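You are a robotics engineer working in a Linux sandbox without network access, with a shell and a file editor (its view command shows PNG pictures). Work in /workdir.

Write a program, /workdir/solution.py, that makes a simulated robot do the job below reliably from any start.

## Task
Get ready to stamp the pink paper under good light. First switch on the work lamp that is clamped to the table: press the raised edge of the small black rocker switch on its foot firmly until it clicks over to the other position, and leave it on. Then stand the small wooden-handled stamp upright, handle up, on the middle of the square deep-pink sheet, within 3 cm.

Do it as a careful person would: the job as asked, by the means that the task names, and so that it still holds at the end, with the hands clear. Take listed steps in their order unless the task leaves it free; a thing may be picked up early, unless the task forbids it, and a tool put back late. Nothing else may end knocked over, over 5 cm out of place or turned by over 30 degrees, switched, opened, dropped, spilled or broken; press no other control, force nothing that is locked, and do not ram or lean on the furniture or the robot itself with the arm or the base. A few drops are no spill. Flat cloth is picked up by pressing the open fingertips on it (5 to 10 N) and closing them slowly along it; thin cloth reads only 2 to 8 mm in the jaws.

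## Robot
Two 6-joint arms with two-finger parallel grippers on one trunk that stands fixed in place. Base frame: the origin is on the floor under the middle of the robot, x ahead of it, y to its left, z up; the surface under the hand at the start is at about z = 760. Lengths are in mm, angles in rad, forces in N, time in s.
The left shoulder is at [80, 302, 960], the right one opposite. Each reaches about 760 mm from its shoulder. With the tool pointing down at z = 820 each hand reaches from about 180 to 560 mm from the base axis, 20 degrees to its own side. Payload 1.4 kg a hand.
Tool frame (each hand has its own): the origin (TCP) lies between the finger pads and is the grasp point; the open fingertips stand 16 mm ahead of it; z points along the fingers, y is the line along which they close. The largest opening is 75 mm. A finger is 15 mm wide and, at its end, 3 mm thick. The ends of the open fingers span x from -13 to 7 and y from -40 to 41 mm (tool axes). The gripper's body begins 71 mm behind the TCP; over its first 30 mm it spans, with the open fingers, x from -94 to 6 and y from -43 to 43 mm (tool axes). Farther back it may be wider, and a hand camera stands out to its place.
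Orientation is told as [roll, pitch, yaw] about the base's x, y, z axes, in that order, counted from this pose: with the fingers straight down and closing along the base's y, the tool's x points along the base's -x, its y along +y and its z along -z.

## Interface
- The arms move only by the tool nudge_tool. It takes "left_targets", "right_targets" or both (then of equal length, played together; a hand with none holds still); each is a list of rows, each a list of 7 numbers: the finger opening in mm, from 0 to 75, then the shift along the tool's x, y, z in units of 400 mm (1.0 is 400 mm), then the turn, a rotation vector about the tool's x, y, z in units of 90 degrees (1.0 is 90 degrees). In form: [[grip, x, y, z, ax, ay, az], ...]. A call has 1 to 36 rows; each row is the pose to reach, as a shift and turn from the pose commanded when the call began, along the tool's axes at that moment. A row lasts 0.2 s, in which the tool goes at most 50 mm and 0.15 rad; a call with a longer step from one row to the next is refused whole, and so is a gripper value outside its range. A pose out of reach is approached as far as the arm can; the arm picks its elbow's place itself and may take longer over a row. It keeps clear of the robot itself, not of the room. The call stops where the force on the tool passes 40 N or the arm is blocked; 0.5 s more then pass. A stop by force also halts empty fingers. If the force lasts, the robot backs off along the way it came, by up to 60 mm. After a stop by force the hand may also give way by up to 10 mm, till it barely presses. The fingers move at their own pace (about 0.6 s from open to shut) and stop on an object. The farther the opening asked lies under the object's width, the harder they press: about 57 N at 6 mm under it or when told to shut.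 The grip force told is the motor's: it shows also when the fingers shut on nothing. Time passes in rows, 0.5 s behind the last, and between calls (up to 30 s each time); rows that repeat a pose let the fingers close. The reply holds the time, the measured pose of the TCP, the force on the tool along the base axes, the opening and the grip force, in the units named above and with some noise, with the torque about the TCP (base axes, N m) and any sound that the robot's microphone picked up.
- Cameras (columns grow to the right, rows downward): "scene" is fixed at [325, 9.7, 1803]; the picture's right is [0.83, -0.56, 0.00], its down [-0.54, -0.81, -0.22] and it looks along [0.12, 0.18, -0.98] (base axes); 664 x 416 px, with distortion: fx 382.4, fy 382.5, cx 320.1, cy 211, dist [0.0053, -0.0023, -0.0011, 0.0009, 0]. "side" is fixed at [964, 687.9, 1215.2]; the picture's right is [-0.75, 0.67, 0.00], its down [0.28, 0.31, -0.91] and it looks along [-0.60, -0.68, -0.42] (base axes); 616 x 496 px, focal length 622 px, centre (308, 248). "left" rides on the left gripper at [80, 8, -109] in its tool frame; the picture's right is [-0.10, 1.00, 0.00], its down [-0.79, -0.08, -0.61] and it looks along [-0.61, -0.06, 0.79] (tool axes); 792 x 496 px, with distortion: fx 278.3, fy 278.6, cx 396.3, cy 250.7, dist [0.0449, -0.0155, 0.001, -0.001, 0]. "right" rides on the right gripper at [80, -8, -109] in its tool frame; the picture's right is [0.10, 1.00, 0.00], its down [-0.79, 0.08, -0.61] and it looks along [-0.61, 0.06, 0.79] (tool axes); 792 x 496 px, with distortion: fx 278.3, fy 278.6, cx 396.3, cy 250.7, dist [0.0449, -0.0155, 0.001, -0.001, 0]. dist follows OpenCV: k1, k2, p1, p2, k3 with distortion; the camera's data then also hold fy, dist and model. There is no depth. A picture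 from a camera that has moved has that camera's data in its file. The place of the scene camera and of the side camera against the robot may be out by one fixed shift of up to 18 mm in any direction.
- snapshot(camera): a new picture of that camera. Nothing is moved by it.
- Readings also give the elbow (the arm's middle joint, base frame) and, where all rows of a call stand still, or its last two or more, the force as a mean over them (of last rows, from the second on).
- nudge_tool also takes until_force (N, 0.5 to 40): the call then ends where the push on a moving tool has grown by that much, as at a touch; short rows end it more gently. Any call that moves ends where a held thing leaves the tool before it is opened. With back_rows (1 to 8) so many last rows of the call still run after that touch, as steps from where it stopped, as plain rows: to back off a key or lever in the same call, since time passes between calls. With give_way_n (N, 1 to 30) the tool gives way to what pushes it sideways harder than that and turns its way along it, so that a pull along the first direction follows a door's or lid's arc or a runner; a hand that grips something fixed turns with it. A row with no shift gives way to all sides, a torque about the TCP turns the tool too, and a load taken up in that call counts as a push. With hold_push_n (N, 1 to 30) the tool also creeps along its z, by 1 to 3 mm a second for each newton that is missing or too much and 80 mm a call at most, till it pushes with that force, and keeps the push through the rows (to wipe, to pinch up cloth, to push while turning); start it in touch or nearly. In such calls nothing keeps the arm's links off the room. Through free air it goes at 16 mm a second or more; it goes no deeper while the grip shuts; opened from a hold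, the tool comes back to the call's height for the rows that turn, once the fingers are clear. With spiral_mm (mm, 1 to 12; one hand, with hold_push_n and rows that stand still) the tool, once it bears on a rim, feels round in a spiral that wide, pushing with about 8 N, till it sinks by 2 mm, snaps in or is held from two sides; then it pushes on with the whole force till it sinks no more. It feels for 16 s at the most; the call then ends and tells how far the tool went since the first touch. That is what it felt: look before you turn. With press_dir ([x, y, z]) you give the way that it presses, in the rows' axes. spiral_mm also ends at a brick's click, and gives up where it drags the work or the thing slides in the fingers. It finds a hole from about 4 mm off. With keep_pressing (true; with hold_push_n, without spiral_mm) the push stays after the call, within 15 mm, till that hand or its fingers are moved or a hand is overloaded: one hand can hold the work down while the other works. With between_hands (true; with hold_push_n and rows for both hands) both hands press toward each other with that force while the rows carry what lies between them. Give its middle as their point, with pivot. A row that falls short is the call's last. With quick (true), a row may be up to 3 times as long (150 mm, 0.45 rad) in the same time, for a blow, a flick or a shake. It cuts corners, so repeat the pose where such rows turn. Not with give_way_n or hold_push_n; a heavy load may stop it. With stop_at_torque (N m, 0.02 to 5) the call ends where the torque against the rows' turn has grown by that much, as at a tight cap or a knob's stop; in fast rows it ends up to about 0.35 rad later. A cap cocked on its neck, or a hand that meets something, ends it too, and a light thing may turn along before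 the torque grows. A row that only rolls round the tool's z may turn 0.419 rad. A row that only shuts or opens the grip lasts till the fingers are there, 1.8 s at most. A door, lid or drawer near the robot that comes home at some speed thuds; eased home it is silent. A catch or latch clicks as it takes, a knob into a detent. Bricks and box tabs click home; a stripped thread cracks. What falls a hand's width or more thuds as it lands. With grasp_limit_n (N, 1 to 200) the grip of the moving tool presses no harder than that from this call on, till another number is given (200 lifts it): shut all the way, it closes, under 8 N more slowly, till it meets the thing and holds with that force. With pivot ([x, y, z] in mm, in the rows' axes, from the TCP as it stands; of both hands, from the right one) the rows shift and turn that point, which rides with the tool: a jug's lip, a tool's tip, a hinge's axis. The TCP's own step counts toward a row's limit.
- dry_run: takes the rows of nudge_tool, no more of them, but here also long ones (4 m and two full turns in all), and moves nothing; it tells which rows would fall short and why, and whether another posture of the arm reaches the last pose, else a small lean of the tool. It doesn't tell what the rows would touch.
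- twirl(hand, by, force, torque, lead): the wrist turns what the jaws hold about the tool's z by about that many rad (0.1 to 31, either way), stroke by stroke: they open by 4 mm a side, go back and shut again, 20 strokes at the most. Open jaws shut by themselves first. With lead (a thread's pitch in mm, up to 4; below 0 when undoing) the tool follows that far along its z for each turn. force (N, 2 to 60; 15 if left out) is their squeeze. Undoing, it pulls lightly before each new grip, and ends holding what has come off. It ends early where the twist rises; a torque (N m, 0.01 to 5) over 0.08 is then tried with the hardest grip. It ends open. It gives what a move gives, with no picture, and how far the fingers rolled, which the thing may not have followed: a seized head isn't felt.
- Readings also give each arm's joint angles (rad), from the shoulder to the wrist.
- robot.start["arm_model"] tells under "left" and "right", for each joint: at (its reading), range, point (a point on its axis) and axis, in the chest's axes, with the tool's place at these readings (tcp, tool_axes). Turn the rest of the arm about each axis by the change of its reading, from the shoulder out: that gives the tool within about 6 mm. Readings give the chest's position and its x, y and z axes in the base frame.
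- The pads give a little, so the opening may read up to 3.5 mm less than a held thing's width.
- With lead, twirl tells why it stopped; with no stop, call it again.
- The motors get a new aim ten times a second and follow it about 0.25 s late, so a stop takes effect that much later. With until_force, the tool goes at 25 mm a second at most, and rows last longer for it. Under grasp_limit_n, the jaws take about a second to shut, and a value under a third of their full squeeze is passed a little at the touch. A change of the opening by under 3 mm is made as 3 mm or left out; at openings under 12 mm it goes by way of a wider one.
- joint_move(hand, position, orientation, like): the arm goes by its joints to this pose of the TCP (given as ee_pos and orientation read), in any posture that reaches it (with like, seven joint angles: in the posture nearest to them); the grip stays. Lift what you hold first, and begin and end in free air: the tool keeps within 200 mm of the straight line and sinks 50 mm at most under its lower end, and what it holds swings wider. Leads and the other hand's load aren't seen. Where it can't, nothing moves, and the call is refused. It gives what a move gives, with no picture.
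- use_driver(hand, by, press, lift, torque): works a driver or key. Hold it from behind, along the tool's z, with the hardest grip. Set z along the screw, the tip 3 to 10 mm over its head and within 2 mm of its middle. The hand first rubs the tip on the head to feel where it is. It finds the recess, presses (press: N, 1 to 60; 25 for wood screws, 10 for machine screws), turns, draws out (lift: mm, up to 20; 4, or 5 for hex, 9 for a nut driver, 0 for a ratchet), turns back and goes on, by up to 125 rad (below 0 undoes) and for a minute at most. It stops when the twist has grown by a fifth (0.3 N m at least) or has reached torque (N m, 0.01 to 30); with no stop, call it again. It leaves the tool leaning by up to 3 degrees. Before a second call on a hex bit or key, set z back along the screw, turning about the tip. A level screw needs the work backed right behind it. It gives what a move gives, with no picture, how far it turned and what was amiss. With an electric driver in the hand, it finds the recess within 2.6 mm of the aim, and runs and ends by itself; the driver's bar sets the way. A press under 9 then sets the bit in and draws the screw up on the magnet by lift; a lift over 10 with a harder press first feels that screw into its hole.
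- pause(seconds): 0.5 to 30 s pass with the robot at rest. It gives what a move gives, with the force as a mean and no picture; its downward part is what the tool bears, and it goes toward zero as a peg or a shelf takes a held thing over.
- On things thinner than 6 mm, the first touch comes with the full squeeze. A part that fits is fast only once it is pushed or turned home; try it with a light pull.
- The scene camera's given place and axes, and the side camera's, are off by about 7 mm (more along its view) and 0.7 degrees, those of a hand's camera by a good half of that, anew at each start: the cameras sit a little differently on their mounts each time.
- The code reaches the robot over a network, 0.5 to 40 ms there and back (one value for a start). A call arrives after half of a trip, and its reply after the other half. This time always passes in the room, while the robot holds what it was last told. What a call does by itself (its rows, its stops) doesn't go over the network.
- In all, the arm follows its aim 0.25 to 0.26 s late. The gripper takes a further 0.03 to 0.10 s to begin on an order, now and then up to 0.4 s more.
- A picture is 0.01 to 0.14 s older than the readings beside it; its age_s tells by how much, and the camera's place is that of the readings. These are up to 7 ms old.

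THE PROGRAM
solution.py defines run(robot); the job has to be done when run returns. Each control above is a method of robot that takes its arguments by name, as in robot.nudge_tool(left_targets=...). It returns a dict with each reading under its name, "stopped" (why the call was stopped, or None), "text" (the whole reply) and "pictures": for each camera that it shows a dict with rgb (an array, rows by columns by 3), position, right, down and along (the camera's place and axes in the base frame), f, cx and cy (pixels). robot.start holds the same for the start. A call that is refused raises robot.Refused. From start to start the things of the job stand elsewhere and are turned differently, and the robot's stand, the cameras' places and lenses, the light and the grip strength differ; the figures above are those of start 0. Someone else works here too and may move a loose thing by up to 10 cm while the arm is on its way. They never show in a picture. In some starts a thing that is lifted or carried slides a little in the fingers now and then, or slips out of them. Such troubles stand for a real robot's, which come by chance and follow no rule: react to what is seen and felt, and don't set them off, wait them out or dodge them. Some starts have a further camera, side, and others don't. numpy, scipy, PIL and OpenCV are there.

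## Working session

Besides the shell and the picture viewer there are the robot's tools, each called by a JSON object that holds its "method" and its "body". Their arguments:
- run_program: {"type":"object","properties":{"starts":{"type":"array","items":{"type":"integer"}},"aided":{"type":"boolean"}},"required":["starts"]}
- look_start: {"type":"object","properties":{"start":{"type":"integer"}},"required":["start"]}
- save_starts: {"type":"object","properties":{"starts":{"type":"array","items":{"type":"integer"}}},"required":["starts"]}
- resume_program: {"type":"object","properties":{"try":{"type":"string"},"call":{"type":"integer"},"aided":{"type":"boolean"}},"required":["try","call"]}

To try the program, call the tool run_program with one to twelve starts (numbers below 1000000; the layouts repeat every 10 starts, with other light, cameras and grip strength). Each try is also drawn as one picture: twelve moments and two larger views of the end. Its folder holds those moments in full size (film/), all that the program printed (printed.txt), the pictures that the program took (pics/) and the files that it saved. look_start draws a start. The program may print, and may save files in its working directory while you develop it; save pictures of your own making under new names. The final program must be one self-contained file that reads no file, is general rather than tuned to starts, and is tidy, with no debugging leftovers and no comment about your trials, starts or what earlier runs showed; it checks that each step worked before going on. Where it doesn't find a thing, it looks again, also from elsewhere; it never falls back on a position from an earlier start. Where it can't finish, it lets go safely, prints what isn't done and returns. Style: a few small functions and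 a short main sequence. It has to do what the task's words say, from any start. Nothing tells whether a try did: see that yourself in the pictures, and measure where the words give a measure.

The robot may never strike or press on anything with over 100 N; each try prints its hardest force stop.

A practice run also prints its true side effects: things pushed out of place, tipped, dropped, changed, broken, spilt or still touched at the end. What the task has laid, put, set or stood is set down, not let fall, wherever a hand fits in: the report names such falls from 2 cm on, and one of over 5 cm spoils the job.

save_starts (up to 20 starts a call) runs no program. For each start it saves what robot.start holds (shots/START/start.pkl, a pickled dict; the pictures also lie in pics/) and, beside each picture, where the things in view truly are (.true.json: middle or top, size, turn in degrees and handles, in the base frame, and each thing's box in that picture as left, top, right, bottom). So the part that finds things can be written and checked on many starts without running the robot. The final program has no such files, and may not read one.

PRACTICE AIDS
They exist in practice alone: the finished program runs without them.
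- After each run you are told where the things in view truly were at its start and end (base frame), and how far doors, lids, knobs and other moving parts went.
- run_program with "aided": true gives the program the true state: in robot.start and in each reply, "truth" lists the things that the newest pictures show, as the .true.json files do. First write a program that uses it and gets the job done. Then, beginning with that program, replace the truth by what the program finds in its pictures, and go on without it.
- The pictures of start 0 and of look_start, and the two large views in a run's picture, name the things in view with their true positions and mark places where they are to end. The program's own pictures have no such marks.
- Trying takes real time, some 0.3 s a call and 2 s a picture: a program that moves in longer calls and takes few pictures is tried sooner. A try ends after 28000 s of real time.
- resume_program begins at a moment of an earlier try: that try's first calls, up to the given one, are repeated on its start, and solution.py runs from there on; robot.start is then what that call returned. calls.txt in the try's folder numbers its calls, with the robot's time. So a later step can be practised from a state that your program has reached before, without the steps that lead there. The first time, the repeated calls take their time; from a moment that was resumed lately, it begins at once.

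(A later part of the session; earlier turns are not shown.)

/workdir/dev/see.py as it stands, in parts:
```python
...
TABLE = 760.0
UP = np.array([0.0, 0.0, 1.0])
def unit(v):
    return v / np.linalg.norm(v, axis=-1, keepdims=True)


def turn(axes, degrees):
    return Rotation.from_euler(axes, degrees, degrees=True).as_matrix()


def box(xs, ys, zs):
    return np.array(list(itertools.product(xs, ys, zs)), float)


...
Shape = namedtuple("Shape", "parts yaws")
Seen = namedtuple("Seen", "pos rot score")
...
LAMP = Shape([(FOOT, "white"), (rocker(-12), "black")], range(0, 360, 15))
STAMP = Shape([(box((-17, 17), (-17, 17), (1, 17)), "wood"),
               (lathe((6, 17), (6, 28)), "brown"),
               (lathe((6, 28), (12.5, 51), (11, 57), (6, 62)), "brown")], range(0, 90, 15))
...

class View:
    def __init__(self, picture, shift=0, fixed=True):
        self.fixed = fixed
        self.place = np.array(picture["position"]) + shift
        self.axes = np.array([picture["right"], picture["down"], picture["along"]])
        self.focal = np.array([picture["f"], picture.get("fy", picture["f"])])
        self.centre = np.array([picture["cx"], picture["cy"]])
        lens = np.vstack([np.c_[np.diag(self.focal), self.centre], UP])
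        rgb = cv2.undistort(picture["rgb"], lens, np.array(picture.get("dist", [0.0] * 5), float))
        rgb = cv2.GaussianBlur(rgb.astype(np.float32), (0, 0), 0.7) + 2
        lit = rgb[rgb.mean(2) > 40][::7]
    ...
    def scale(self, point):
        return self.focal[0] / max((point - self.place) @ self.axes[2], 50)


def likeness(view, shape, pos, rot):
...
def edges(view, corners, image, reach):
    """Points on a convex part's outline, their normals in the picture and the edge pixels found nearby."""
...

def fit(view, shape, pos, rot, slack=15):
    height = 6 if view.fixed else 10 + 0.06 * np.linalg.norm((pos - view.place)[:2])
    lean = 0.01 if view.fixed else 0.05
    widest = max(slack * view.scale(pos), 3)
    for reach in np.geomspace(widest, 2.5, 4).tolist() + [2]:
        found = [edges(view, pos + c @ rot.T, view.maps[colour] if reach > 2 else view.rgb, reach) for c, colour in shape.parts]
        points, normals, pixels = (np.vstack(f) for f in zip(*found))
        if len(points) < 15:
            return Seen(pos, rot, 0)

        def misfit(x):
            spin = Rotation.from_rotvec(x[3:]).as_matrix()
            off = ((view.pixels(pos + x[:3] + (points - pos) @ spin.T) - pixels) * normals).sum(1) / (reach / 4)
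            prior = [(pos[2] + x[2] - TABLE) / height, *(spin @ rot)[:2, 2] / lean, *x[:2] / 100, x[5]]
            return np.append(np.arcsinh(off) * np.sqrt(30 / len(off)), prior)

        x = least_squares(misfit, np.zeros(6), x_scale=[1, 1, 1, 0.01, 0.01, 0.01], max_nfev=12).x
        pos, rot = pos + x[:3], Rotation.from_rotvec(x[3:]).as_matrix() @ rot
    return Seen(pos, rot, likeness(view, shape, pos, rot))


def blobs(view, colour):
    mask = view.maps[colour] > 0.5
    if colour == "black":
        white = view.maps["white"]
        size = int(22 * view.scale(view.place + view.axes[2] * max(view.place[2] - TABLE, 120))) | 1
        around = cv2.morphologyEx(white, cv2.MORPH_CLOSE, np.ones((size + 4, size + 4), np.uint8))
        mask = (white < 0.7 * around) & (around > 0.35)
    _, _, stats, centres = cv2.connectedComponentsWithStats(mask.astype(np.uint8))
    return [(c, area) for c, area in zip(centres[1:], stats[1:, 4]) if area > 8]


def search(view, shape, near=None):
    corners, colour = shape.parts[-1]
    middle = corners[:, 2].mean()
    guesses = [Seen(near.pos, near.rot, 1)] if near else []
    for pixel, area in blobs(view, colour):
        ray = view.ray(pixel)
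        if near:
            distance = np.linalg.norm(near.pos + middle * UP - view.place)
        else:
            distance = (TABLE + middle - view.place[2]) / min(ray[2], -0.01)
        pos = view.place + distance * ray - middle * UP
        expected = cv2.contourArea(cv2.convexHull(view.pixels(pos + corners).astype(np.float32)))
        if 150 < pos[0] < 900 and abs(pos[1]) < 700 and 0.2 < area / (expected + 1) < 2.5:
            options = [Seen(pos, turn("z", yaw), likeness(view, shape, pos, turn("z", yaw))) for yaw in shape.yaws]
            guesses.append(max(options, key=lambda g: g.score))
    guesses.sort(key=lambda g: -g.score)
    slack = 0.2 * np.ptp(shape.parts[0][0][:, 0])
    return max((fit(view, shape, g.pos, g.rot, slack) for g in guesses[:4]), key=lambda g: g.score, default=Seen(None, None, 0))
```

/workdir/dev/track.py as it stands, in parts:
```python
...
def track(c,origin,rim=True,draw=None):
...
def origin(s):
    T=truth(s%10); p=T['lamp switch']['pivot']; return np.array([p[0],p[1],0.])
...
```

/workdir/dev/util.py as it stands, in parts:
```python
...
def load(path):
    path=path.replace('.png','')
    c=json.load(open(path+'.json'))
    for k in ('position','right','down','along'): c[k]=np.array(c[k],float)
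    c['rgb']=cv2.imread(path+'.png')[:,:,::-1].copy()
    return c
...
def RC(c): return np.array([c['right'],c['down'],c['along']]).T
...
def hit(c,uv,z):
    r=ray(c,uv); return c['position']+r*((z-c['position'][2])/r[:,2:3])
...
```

View /tmp/a.png

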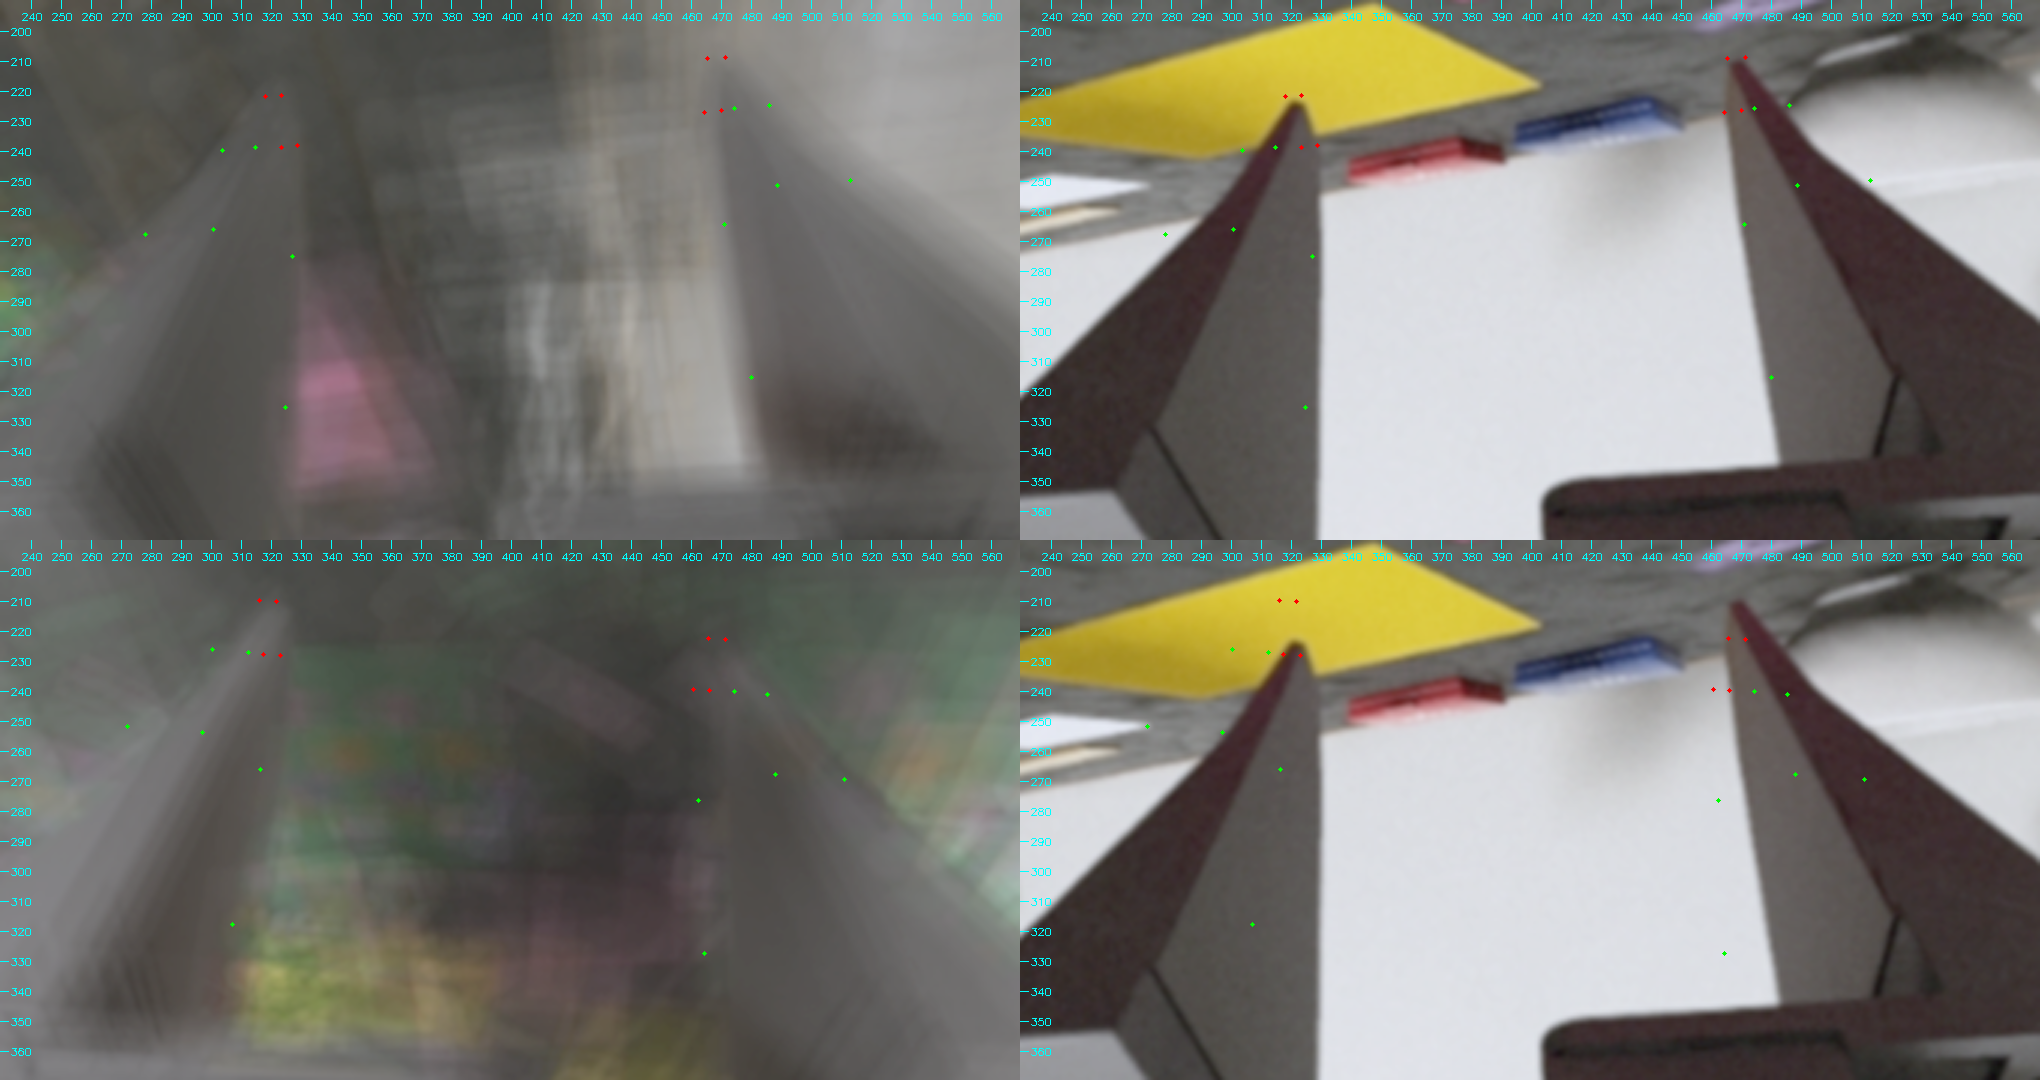

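```bash
cd /workdir/dev; python3 -c "
from util import *
from scipy.spatial.transform import Rotation as Rot
np.set_printoptions(precision=1,suppress=True,linewidth=220)
for s in range(20):
  st=pickle.load(open(f'../shots/{s}/start.pkl','rb'))
  o=[]
  for h in('left','right'):
    c=st['pictures'][h]; R=Rot.from_euler('xyz',st[h+'_orientation']).as_matrix()@np.diag([-1,1,-1.]); p=np.array(st[h+'_ee_pos'])
    o+=[R.T@(c['position']-p),Rot.from_matrix(R.T@RC(c)).as_euler('xyz',degrees=True),c['cx'],c['cy'], np.round(st[h+'_orientation'],2).tolist()]
  print(s,*o)
# wall
from track import *
c=load('../shots/3/pics/000_left'); d=track(c,origin(3))[0]; print(hit(d,[(598,752-496),(760,520-496)],0)-origin(3))
"

```

```text
0 [  80.3    8.8 -111.1] [-37.7   0.   95.6] 396.3 250.7 [-0.0, -0.0, -0.01] [  80.1   -6.6 -109.2] [-37.8   0.1  84.4] 396.3 250.7 [-0.0, 0.01, 0.0]
1 [  80.5    8.3 -110.8] [-37.7   0.1  95.6] 396.3 250.7 [0.0, -0.0, 0.0] [  80.2   -7.1 -109.4] [-37.7   0.1  84.5] 396.3 250.7 [-0.01, -0.01, 0.0]
2 [  78.9    7.8 -111.2] [-37.7   0.   95.6] 396.3 250.7 [0.01, -0.0, 0.0] [  79.2   -7.9 -109.4] [-37.7   0.   84.5] 396.3 250.7 [-0.0, 0.0, 0.01]
3 [  79.4    8.  -110.2] [-37.8   0.   95.6] 396.3 250.7 [0.0, -0.0, 0.0] [  79.7   -7.6 -109.1] [-37.8  -0.   84.4] 396.3 250.7 [0.0, -0.0, 0.0]
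4 [  79.5    7.3 -111.1] [-37.7   0.   95.4] 396.3 250.7 [0.01, 0.0, 0.0] [  78.8   -8.3 -108.6] [-37.8   0.   84.3] 396.3 250.7 [-0.0, 0.01, 0.0]
5 [  79.2    8.1 -110.8] [-37.7   0.1  95.6] 396.3 250.7 [0.01, -0.01, 0.0] [  79.1   -8.  -109.1] [-37.7   0.1  84.3] 396.3 250.7 [-0.0, -0.0, 0.0]
6 [  80.3    7.6 -110.3] [-37.7  -0.   95.6] 396.3 250.7 [-0.0, 0.0, -0.0] [  79.1   -8.1 -109.3] [-37.6  -0.1  84.4] 396.3 250.7 [0.01, 0.0, 0.0]
7 [  80.8    7.6 -111.3] [-37.7   0.   95.5] 396.3 250.7 [0.01, 0.0, 0.0] [  80.9   -7.7 -109. ] [-37.6  -0.   84.3] 396.3 250.7 [0.01, 0.0, 0.0]
8 [  79.9    7.4 -110.7] [-37.8   0.   95.6] 396.3 250.7 [0.01, -0.0, 0.0] [  80.    -8.7 -109.2] [-37.8  -0.1  84.4] 396.3 250.7 [-0.0, -0.0, 0.0]
9 [  79.4    7.9 -110.6] [-37.7   0.   95.6] 396.3 250.7 [0.01, 0.02, 0.0] [  79.6   -8.3 -108.9] [-37.8   0.   84.5] 396.3 250.7 [-0.0, 0.0, 0.0]
10 [  79.8    8.8 -111.2] [-37.6  -0.1  95.6] 396.3 250.7 [0.0, -0.0, -0.01] [  80.    -6.9 -109.1] [-37.7  -0.1  84.4] 396.3 250.7 [-0.01, 0.01, 0.0]
11 [  79.9    7.2 -110.9] [-37.8  -0.   95.6] 396.3 250.7 [0.0, -0.0, 0.0] [  80.    -9.  -109.1] [-37.6  -0.   84.5] 396.3 250.7 [0.01, -0.0, 0.0]
12 [  79.8    6.9 -110.7] [-37.7   0.1  95.6] 396.3 250.7 [-0.0, -0.0, 0.0] [  80.3   -8.8 -109.2] [-37.7   0.1  84.5] 396.3 250.7 [0.01, 0.0, 0.01]
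13 [  79.9    7.3 -110.7] [-37.8  -0.1  95.5] 396.3 250.7 [0.0, -0.0, -0.0] [  80.    -8.5 -109.1] [-37.7   0.   84.4] 396.3 250.7 [0.0, -0.0, 0.0]
14 [  79.7    7.5 -111.1] [-37.8  -0.   95.7] 396.3 250.7 [0.0, 0.01, -0.0] [  79.5   -8.9 -109.3] [-37.7   0.   84.4] 396.3 250.7 [-0.0, 0.01, 0.0]
15 [  80.1    8.5 -111.2] [-37.6   0.1  95.6] 396.3 250.7 [0.01, -0.01, 0.0] [  79.2   -6.8 -109.4] [-37.6   0.1  84.4] 396.3 250.7 [-0.0, 0.0, 0.0]
16 [  79.7    7.6 -110.9] [-37.7  -0.1  95.6] 396.3 250.7 [0.01, -0.0, 0.0] [  80.4   -8.6 -109.2] [-37.6  -0.1  84.4] 396.3 250.7 [0.01, -0.0, 0.0]
17 [  80.1    8.5 -110.9] [-37.7  -0.   95.6] 396.3 250.7 [0.01, 0.0, 0.0] [  80.1   -7.  -109.1] [-37.7  -0.1  84.4] 396.3 250.7 [0.0, -0.0, 0.0]
18 [  80.1    7.2 -110.6] [-37.7  -0.   95.6] 396.3 250.7 [-0.01, -0.0, 0.0] [  80.3   -8.8 -108.7] [-37.7  -0.   84.4] 396.3 250.7 [0.01, 0.0, 0.0]
19 [  80.7    8.1 -110.9] [-37.8  -0.   95.7] 396.3 250.7 [0.0, 0.02, -0.01] [  81.    -7.3 -108.9] [-37.8  -0.1  84.5] 396.3 250.7 [0.0, -0.01, 0.0]
[[ 584.1 1012.1    0. ]
 [-327.4 1196.1    0. ]]
```

```bash
cd /workdir/dev; python3 - <<'E'
s=open('see.py').read()
a=s.index('def fit(');b=s.index('def blobs(')
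s=s[:a]+'''def fit(view, shape, guess, doubt, slack):
    """Slide and turn the shape from a guess, known within doubt (mm, rad), till its outline lies on the edges."""
    def posed(x):
        return guess.pos + x[:3], Rotation.from_rotvec(x[3:]).as_matrix() @ guess.rot

    def misfit(x):
        pos, rot = posed(x)
        off = ((view.pixels(pos + points @ rot.T) - pixels) * normals).sum(1) / (reach / 4)
        return np.append(np.arcsinh(off) * np.sqrt(30 / len(off)), x / doubt)

    x = np.zeros(6)
    for reach in [*np.geomspace(max(slack * view.scale(guess.pos), 3), 2.5, 4), 2]:
        pos, rot = posed(x)
        found = [edges(view, pos + corners @ rot.T, view.maps[colour] if reach > 2 else view.rgb, reach)
                 for corners, colour in shape.parts]
        points, normals, pixels = (np.vstack(f) for f in zip(*found))
        if len(points) < 15:
            return guess._replace(score=0)
        points = (points - pos) @ rot
        x = least_squares(misfit, x, x_scale=[1, 1, 1, 0.01, 0.01, 0.01], max_nfev=12).x
    return Seen(*posed(x), likeness(view, shape, *posed(x)))


'''+s[b:]
a=s.index('    guesses.sort(')
s=s[:a]+'''    guesses.sort(key=lambda g: -g.score)
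    slack = 0.2 * np.ptp(shape.parts[0][0][:, 0])
    doubt = [100, 100, 6, 0.01, 0.01, 1] if view.fixed else [100, 100, 20, 0.05, 0.05, 1]
    return max((fit(view, shape, g, doubt, slack) for g in guesses[:4]), key=lambda g: g.score, default=Seen(None, None, 0))
'''
s=s.replace("guesses = [Seen(near.pos, near.rot, 1)] if near else []","guesses = [Seen(near.pos, upright(near.rot), 1)] if near else []")
s=s.replace("def box(",'''def upright(rot):
    return turn("z", np.degrees(np.arctan2(rot[1, 0], rot[0, 0])))


def box(''')
s=s.replace("\n\nclass View",'''
FINGER = np.array([(6, 37.8, 15), (6, 40, 15), (-4, 37.5, 15), (6, 43.5, -4), (-20, 37.7, -2)])
FINGERS = Shape([(FINGER, "black"), (FINGER * [1, -1, 1], "black")], [])


class View''',1)
open('see.py','w').write(s)
E
cat > move.py <<'E'

DOWN = np.diag([-1.0, 1.0, -1.0])
SIDES = {"left": 1, "right": -1}
OPEN = 75


class Failed(Exception):
    pass


def dot(a, b):
    return (a * b).sum(-1, keepdims=True)


def aim(yaw, tilt, roll=0):
    """Tool axes: fingers down, leant forward by tilt and to the left by roll, turned by yaw (degrees)."""
    return turn("xyz", np.stack(np.broadcast_arrays(roll, np.negative(tilt), yaw), -1)) @ DOWN


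def body(sign, pos, rot, grip):
    """Balls that cover an arm at these tool poses, their radii, and how far its joints are from their limits."""
    x, z = rot[..., 0], rot[..., 2]
    wrist = pos - 44 * x - 166 * z
    base = np.array([60, 300 * sign, 960])
    out = unit((wrist - base) * [1, 1, 0])
    across = np.cross(UP, out)
    link = unit(z - dot(z, across) * across)
    ahead = np.cross(link, across)
    shoulder, knuckle = base + 20 * out, wrist - 74 * link
    span = np.linalg.norm(knuckle - shoulder, axis=1, keepdims=True)
    way = (knuckle - shoulder) / span
    along = np.minimum((span ** 2 + 264 ** 2 - 252 ** 2) / (2 * span), 264)
    elbow = shoulder + along * way + np.sqrt(264 ** 2 - along ** 2) * np.cross(way, across)
    bend = np.arctan2(dot(np.cross(knuckle - elbow, link), across), dot(knuckle - elbow, link))
    roll = np.arccos(np.clip(dot(-x, ahead), -1, 1))
    spare = np.hstack([516 - span, span - 95, 200 * (1.54 - abs(bend - 0.24)), 200 * (2 - roll), 200 * (0.9 - abs(dot(z, across)))])
    w = grip / 2
    half = np.array([(0, w + 2, 10, 7), (-10, w + 2, -15, 14), (-8, w + 10, -50, 16), (-90, w + 2, -58, 10),
                     (-8, 33, -80, 14), (-80, 33, -80, 14)])
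    hand = np.vstack([half, half * [1, -1, 1, 1], [(-44, 0, -depth, 31) for depth in (110, 140, 170, 200)],
                      [(40, 4 * sign, -118, 8), (87, 8 * sign, -118, 15)]])
    links = [wrist + 45 * ahead, wrist + 65 * ahead, *np.linspace(knuckle, elbow, 7), *np.linspace(elbow, shoulder, 7)[1:4]]
    balls = np.hstack([pos[:, None] + hand[:, :3] @ rot.transpose(0, 2, 1), np.stack(links, 1)])
    return balls, np.append(hand[:, 3], [40] * len(links)), spare.min(1)


def line(start, end, count):
    """Evenly spaced tool poses after start, up to end."""
    share = np.arange(1, count + 1)[:, None] / count
    spin = Rotation.from_matrix(end[1] @ start[1].T).as_rotvec()
    return start[0] + share * (end[0] - start[0]), Rotation.from_rotvec(share * spin).as_matrix() @ start[1]


class Arm:
    def __init__(self, robot, side, room):
        self.robot, self.side, self.sign, self.room = robot, side, SIDES[side], room
        self.reply, self.grip, self.mount = robot.start, OPEN, None

    def read(self, name):
        return np.array(self.reply[f"{self.side}_{name}"], float)

    @property
    def pose(self):
        return self.read("ee_pos"), Rotation.from_euler("xyz", self.read("orientation")).as_matrix() @ DOWN

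    def view(self):
        picture = self.robot.snapshot(camera=self.side)["pictures"][self.side]
        return View(picture, 0 if self.mount is None else self.pose[1] @ self.mount, fixed=False)

    def move(self, pos=None, rot=None, step=30, **options):
        """One straight move."""
        here, axes = self.pose
        shift = np.zeros(3) if pos is None else axes.T @ (pos - here)
        spin = np.zeros(3) if rot is None else Rotation.from_matrix(axes.T @ rot).as_rotvec()
        count = int(np.clip(np.ceil(max(np.linalg.norm(shift) / step, np.linalg.norm(spin) / 0.1)), 1, 34))
        shares = [*np.linspace(0, 1, count + 1)[1:], 1, 1]
        rows = [[self.grip, *(s * shift / 400).tolist(), *(s * spin / (np.pi / 2)).tolist()] for s in shares]
        self.reply = self.robot.nudge_tool(**{f"{self.side}_targets": rows}, **options)
        log('move', self.side, pos, 'err', None if pos is None else self.pose[0] - pos, 'F', self.read('wrist_force'), 'w', self.read('width'), self.reply['stopped'], extra(self.reply))  #DBG

    def margin(self, pos, rot, grip):
        """For each pose, the least of the distances to spare from the room and from the joint limits."""
        balls, radii, spare = body(self.sign, pos, rot, grip)
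        gaps = [balls[..., 2] - TABLE - 8, np.linalg.norm(np.maximum(abs(balls - [55, 0, 845]) - [120, 420, 32], 0), axis=-1) - 8]
        for owner, rods in self.room.items():
            for a, b, radius in rods if owner != self.side else []:
                share = np.clip(dot(balls - a, b - a) / (dot(b - a, b - a) + 1e-6), 0, 1)
                gaps.append(np.linalg.norm(balls - a - share * (b - a), axis=-1) - radius)
        return np.minimum((np.min(gaps, 0) - radii).min(1), spare - 5)

    def travel(self, pos, rot, level=False):
        """Go to a pose, by way of another one if the straight line is not clear."""
        start, end = self.pose, (pos, rot)
        wanted = min(10, *self.margin(*map(np.array, zip(start, end)), self.grip)) - 3
        middle = line(start, end, 2)
        offsets = box((0, -100, 100, -200), (0, -120, 120), (0,) if level else (0, -60, 60))
        routes = [[end]] + [[(middle[0][0] + offset, axes), end] for offset in sorted(offsets, key=np.linalg.norm)
                            for axes in (middle[1][0], start[1], rot)]
        for route in routes:
            legs = [line(a, b, 20) for a, b in zip([start, *route], route)]
            if min(self.margin(*leg, self.grip).min() for leg in legs) >= wanted:
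                log('travel', self.side, 'legs', len(route), 'wanted', wanted)  #DBG
                for leg in route:
                    self.move(*leg)
                    if self.reply["stopped"]:
                        raise Failed(f"the {self.side} arm was stopped: {self.reply['stopped']}")
                balls, radii, _ = body(self.sign, pos[None], rot[None], self.grip)
                self.room[self.side] = [(b, b, r + 25) for b, r in zip(balls[0], radii)]
                return
        raise Failed(f"the {self.side} arm has no clear way")

    def around(self, heading, radius, height, tilt):
        """Go to the clearest of a few poses about the shoulder; heading is in degrees outward."""
        yaws = self.sign * (heading + np.array([0, 15, -15, 30, -30]))
        pos = [60, 300 * self.sign, height] + radius * turn("z", yaws[:, None])[..., 0]
        best = np.minimum(self.margin(pos, aim(yaws, tilt), self.grip), 20).argmax()
        self.travel(pos[best], aim(yaws[best], tilt))

    def park(self):
        self.around(25, 250, 910, 0)

    def calibrate(self):
        """Find how the camera sits on the hand from the open fingers, held up against the wall."""
        for heading in (-25, 0, -50):
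            if self.mount is None:
                self.grip = OPEN
                self.around(heading, 330, 950, 62)
                pos, rot = self.pose
                fingers = fit(self.view(), FINGERS, Seen(pos, rot, 0), [6, 6, 6, 0.005, 0.005, 0.005], 8)
                log('fingers', self.side, rot.T @ (pos - fingers.pos), fingers.score)  #DBG
                if fingers.score > 0.5:
                    self.mount = rot.T @ (pos - fingers.pos)
        if self.mount is None:
            raise Failed("the hand camera does not show the fingers")


def rods(thing, *parts):
    return [(thing.pos + upright(thing.rot) @ a, thing.pos + upright(thing.rot) @ b, radius) for a, b, radius in parts]


LAMP_RODS = [((0, 50, 0), (0, 50, 495), 26), ((0, 50, 495), (0, -380, 495), 32), ((-60, -403, 455), (60, -403, 455), 70)]
STAMP_RODS = [((0, 0, 10), (0, 0, 45), 35)]
PRESS_POINT = np.array([0, -6.5, 30])


def press_pose(arms, lamp):
    yaw, tilt, roll = box(range(-30, 31, 5), range(0, 56, 5), range(0, 36, 5)).T
    rot = upright(lamp.rot) @ aim(yaw, tilt, roll)
    pos = lamp.pos + upright(lamp.rot) @ PRESS_POINT - 16 * rot[..., 2]
    lean = np.degrees(np.arccos(np.clip(-rot[:, 2, 2], -1, 1)))
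    options = []
    for arm in arms:
        spare = body(arm.sign, pos, rot, 0)[2]
        margin = np.minimum(arm.margin(pos, rot, 0), arm.margin(pos + 30 * UP, rot, 0))
        merit = 2 * np.minimum(margin, 15) + np.minimum(spare, 35) - 0.5 * lean - 0.2 * abs(yaw)
        k = merit.argmax()
        log('press option', arm.side, yaw[k], tilt[k], roll[k], 'margin', margin[k], 'spare', spare[k], merit[k])  #DBG
        options.append((merit[k], arm.sign, arm, rot[k]))
    return max(options)[2:]
E
cat > dbg.py <<'E'

def log(*a):  #DBG
    with np.printoptions(precision=1, suppress=True, linewidth=200):  #DBG
        print(*[round(float(x), 2) if isinstance(x, (float, np.floating)) else x for x in a])  #DBG
def extra(r):  #DBG
    return {k: v for k, v in r.items() if not k.startswith(('left', 'right', 'chest')) and k not in ('text', 'truth', 'pictures', 'stopped', 'arm_model')}  #DBG
def ang(rot):  #DBG
    return Rotation.from_matrix(rot).as_euler('xyz', degrees=True)  #DBG
E
cat > exp1.py <<'E'


def locate(views, shape):
    return max((search(v, shape) for v in views), key=lambda s: s.score)


def run(robot):
    room = {}
    arms = [Arm(robot, side, room) for side in SIDES]
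    views = [View(robot.start['pictures'][c], 0, c == 'scene') for c in ('scene', 'left', 'right')]
    lamp = locate(views, LAMP)
    log('lamp', lamp.pos, ang(lamp.rot), lamp.score)
    room['lamp'] = rods(lamp, *LAMP_RODS)
    for arm in arms:
        arm.park()
    scene = View(robot.snapshot(camera='scene')['pictures']['scene'])
    stamp = locate([scene] + views, STAMP)
    room['stamp'] = rods(stamp, *STAMP_RODS)
    arm, rot = press_pose(arms, lamp)
    arm.calibrate()
    arm.grip = 0
    for away, up in ((50, 60), (15, 35), (0, 15), (0, 15), (0, 15)):
        target = lamp.pos + lamp.rot @ (PRESS_POINT + [0, -away, up]) - 16 * rot[:, 2]
        arm.travel(target, rot)
        lamp = search(arm.view(), LAMP, lamp)
        room['lamp'] = rods(lamp, *LAMP_RODS)
        pos, r = arm.pose
        log('lamp', lamp.pos, ang(lamp.rot), lamp.score, 'tip', lamp.rot.T @ (pos + 16 * r[:, 2] - lamp.pos) - PRESS_POINT)
    robot.snapshot(camera='side')
    start = arm.pose[0]
    arm.move(start - 30 * lamp.rot[:, 2], step=3, until_force=4)
    log(arm.reply['text'])
    arm.view()
    for k in range(14):
        arm.move(arm.pose[0] - 4 * lamp.rot[:, 2])
        log('   at', arm.pose[0] - start, ang(arm.pose[1] @ rot.T), arm.read('mean force'), arm.read('joint angles') * 57.3, [t['now'] for t in arm.reply['truth'] if t['name'] == 'lamp switch'])
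        if 'click' in arm.reply['text']:
            log(arm.reply['text'])
            break
    arm.view()
    robot.snapshot(camera='side')
    arm.move(arm.pose[0] + (4 * k + 30) * UP)
    arm.move(start)
    arm.view()
    arm.park()
    robot.snapshot(camera='scene')
E
cat see.py dbg.py move.py exp1.py > ../solution.py
```

```text
(no output)
```

{"method": "run_program", "body": {"starts": [1], "aided": true}}

```text
start 1: the program ran to its end; ended at 38 s after 34 calls; force stops 0; side effects: none; picture: runs/003_start1/film.png
truly, at the start (base frame, mm): lamp switch middle [485.0, 211.0, 785.0], turned to -12.0 degrees (shut -12.0, open 12.0); star stamp middle [394.0, -110.0, 791.0], turned -32.0 degrees; pink sheet middle [620.0, 60.0, 760.0], its own corners [[540.0, 127.0, 760.0], [553.0, -20.0, 760.0], [700.0, -7.0, 760.0], [687.0, 140.0, 760.0]], 100% lying open; green paper offcut middle [435.0, -275.0, 761.0], its own corners [[415.0, -246.0, 761.0], [445.0, -309.0, 762.0], [455.0, -304.0, 762.0], [426.0, -241.0, 761.0]], 100% lying open; pink paper offcut middle [485.0, -265.0, 761.0], its own corners [[491.0, -237.0, 761.0], [463.0, -284.0, 761.0], [480.0, -294.0, 761.0], [507.0, -246.0, 761.0]], 100% lying open; purple paper offcut middle [545.0, -288.0, 761.0], its own corners [[521.0, -289.0, 761.0], [563.0, -304.0, 762.0], [569.0, -287.0, 762.0], [527.0, -272.0, 761.0]], 100% lying open; pink woven strip middle [475.0, -135.0, 760.0], its own corners [[454.0, -55.0, 760.0], [471.0, -217.0, 760.0], [496.0, -214.0, 760.0], [479.0, -53.0, 760.0]], 100% lying open; orange woven strip middle [505.0, -132.0, 761.0], its own corners [[484.0, -50.0, 761.0], [501.0, -215.0, 761.0], [526.0, -213.0, 761.0], [509.0, -48.0, 761.0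]], 100% lying open; woven paper mat middle [520.0, -130.0, 761.0], its own corners [[428.0, -64.0, 760.0], [443.0, -213.0, 760.0], [612.0, -196.0, 760.0], [597.0, -46.0, 760.0]], 100% lying open; purple woven strip middle [535.0, -128.0, 761.0], its own corners [[514.0, -49.0, 760.0], [531.0, -210.0, 760.0], [556.0, -208.0, 760.0], [539.0, -47.0, 760.0]], 100% lying open; white woven strip middle [565.0, -125.0, 761.0], its own corners [[544.0, -44.0, 761.0], [561.0, -209.0, 761.0], [586.0, -206.0, 760.0], [568.0, -41.0, 760.0]], 100% lying open; artificial rose posy middle [656.0, -360.0, 781.0], turned -90.0 degrees; folded white sheet middle [514.0, -562.0, 762.0], its own corners [[567.0, -449.0, 760.0], [607.0, -652.0, 760.0], [606.0, -654.0, 761.0], [563.0, -448.0, 761.0]], 52% lying open; lamp head middle [484.0, -193.0, 1208.0], turned to 0.0 degrees (shut 0.0, open 45.0); lamp arm middle [485.0, 72.0, 1253.0], turned to 0.0 degrees (shut 0.0, open 60.0); eraser middle [725.0, -480.0, 766.0], turned -110.0 degrees
truly, at the end (base frame, mm): lamp switch middle [485.0, 209.0, 785.0], turned to 12.0 degrees (shut -12.0, open 12.0); star stamp middle [394.0, -110.0, 791.0], turned -32.0 degrees; pink sheet middle [620.0, 60.0, 760.0], its own corners [[540.0, 127.0, 760.0], [553.0, -20.0, 760.0], [700.0, -7.0, 760.0], [687.0, 140.0, 760.0]], 100% lying open; green paper offcut middle [435.0, -275.0, 761.0], its own corners [[415.0, -246.0, 761.0], [445.0, -309.0, 762.0], [455.0, -304.0, 762.0], [426.0, -241.0, 761.0]], 100% lying open; pink paper offcut middle [485.0, -265.0, 761.0], its own corners [[491.0, -237.0, 761.0], [463.0, -284.0, 761.0], [480.0, -294.0, 761.0], [507.0, -246.0, 761.0]], 100% lying open; folded white sheet middle [514.0, -562.0, 762.0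], its own corners [[567.0, -449.0, 760.0], [607.0, -652.0, 760.0], [606.0, -654.0, 761.0], [563.0, -448.0, 761.0]], 52% lying open; purple paper offcut middle [545.0, -288.0, 761.0], its own corners [[521.0, -289.0, 761.0], [563.0, -304.0, 762.0], [569.0, -287.0, 762.0], [527.0, -272.0, 761.0]], 100% lying open; pink woven strip middle [475.0, -135.0, 760.0], its own corners [[454.0, -55.0, 760.0], [471.0, -217.0, 760.0], [496.0, -214.0, 760.0], [479.0, -53.0, 760.0]], 100% lying open; artificial rose posy middle [656.0, -360.0, 781.0], turned -90.0 degrees; orange woven strip middle [505.0, -132.0, 761.0], its own corners [[484.0, -50.0, 761.0], [501.0, -215.0, 761.0], [526.0, -213.0, 761.0], [509.0, -48.0, 761.0]], 100% lying open; woven paper mat middle [520.0, -130.0, 761.0], its own corners [[428.0, -64.0, 760.0], [443.0, -213.0, 760.0], [612.0, -196.0, 760.0], [597.0, -46.0, 760.0]], 100% lying open; purple woven strip middle [535.0, -128.0, 761.0], its own corners [[514.0, -49.0, 760.0], [531.0, -210.0, 760.0], [556.0, -208.0, 760.0], [539.0, -47.0, 760.0]], 100% lying open; lamp head middle [484.0, -193.0, 1208.0], turned to 0.0 degrees (shut 0.0, open 45.0); white woven strip middle [565.0, -125.0, 761.0], its own corners [[544.0, -44.0, 761.0], [561.0, -209.0, 761.0], [586.0, -206.0, 760.0], [568.0, -41.0, 760.0]], 100% lying open
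truly, parts that move: lamp switch turns from -12 (shut) to 12 (open) degrees: -12 at the start, -12 to 12 on the way, 12 at the end; lamp head turns from 0 (shut) to 45 (open) degrees: 0 at the start, 0 to 0 on the way, 0 at the end; lamp arm turns from 0 (shut) to 60 (open) degrees: 0 at the start, 0 to 0 on the way, 0 at the end
.7] [-12.0]
move left [484.6 199.4 806. ] err [-0.2 -0.2  1.7] F [ 2.4 -0.3  0.4] w 0.0 None {'t': 24.8}
   at [ 3.8 -2.2 -9.3] [-0.4 -1.5  0.1] [ 2.  -0.6  1. ] [ 19.2  54.4   0.   65.7  60.2 110.6  19.7] [-12.0]
move left [484.4 199.1 803.7] err [ 1.7 -0.9  3.3] F [-0.4 -0.2  1. ] w 0.0 None {'t': 25.9}
   at [  5.5  -3.2 -10. ] [-0.6 -1.9 -0. ] [ 1.  -0.4  1.5] [ 19.3  54.5   0.   65.8  59.7 110.6  19.7] [-12.0]
move left [486.1 198.1 803. ] err [-0.4  0.2  1.1] F [0.9 0.1 2.7] w 0.0 None {'t': 27.0}
   at [  5.1  -3.1 -12.9] [-0.7 -1.8 -0. ] [-0.3 -0.   2.9] [ 19.3  54.7   0.   66.1  59.2 110.6  19.7] [-10.8]
move left [485.7 198.2 800.1] err [0.1 0.  3.8] F [1.7 0.  3.5] w 0.0 None {'t': 28.1}
   at [  5.2  -3.2 -13.1] [-0.5 -1.8 -0. ] [ 0.8 -0.5  4.8] [ 19.3  54.7   0.   66.1  59.2 110.6  19.7] [-10.9]
move left [485.8 198.1 799.9] err [-0.1 -0.1  3.8] F [ 1.5 -1.9  5.6] w 0.0 None {'t': 29.3}
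   at [  5.1  -3.4 -13.3] [-0.5 -1.9 -0. ] [ 2.  -1.4  5.5] [ 19.3  54.7   0.   66.2  59.1 110.6  19.7] [-10.6]
move left [485.7 197.9 799.7] err [ 1.1 -0.6 -0.3] F [ 0.1 -0.7  5.1] w 0.0 None {'t': 30.4, 'heard': 'click'}
   at [  6.2  -4.1 -17.6] [-0.7 -2.2 -0. ] [ 0.2 -0.6  5.5] [ 19.3  55.    0.   66.5  58.1 110.5  19.7] [12.0]
t: 30.4
left_ee_pos: [486.8, 197.3, 799.4]
left_orientation: [0.337, -0.126, -0.014]
left_wrist_force: [0.1, -0.7, 5.1]
left_mean force: [0.2, -0.56, 5.47]
left_torque: [-0.04, 0.05, 0.04]
left_width: 0.0
left_finger_force: 40.7
left_joint angles: [0.337, 0.96, 0.0, 1.161, 1.014, 1.929, 0.344]
left_elbow: [283.0, 222.0, 1111.2]
right_ee_pos: [286.8, -406.6, 908.0]
right_orientation: [-0.003, 0.002, -0.438]
right_wrist_force: [0.2, 0.5, 0.2]
right_mean force: [0.54, -0.03, -0.01]
right_torque: [0.03, 0.02, 0.01]
right_width: 75.0
right_finger_force: 0.1
right_joint angles: [-0.438, 0.129, 0.0, 1.977, 1.037, 1.574, 0.0]
right_elbow: [108.9, -322.8, 1221.9]
left joints allow a turn about the tool's z of: [2.443, -1.745]
chest position: [0.1, -0.0, 960.1]
chest axes: [[1.0, 0.0, 0.0001], [0.0, 1.0, 0.0001], [-0.0001, -0.0001, 1.0]]
heard: click
move left [486.8 197.3 857.4] err [ -6.2   1.9 -25.7] F [ 1.8 -0.4 -2.2] w 0.0 None {'t': 31.8}
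move left [480.6 201.4 817. ] err [ 2.5 -1.9  6.9] F [ 2.1 -1.  -0.4] w 0.0 None {'t': 32.9}
travel left legs 2 wanted 7
move left [284.8 182.6 867. ] err [2.2 3.4 1. ] F [ 2.4 -0.2 -0.4] w 0.0 None {'t': 35.5}
move left [286.6 405.7 910. ] err [-3.8 -1.3  1.5] F [-4.  -1.9 -1.3] w 0.0 None {'t': 38.0}
```

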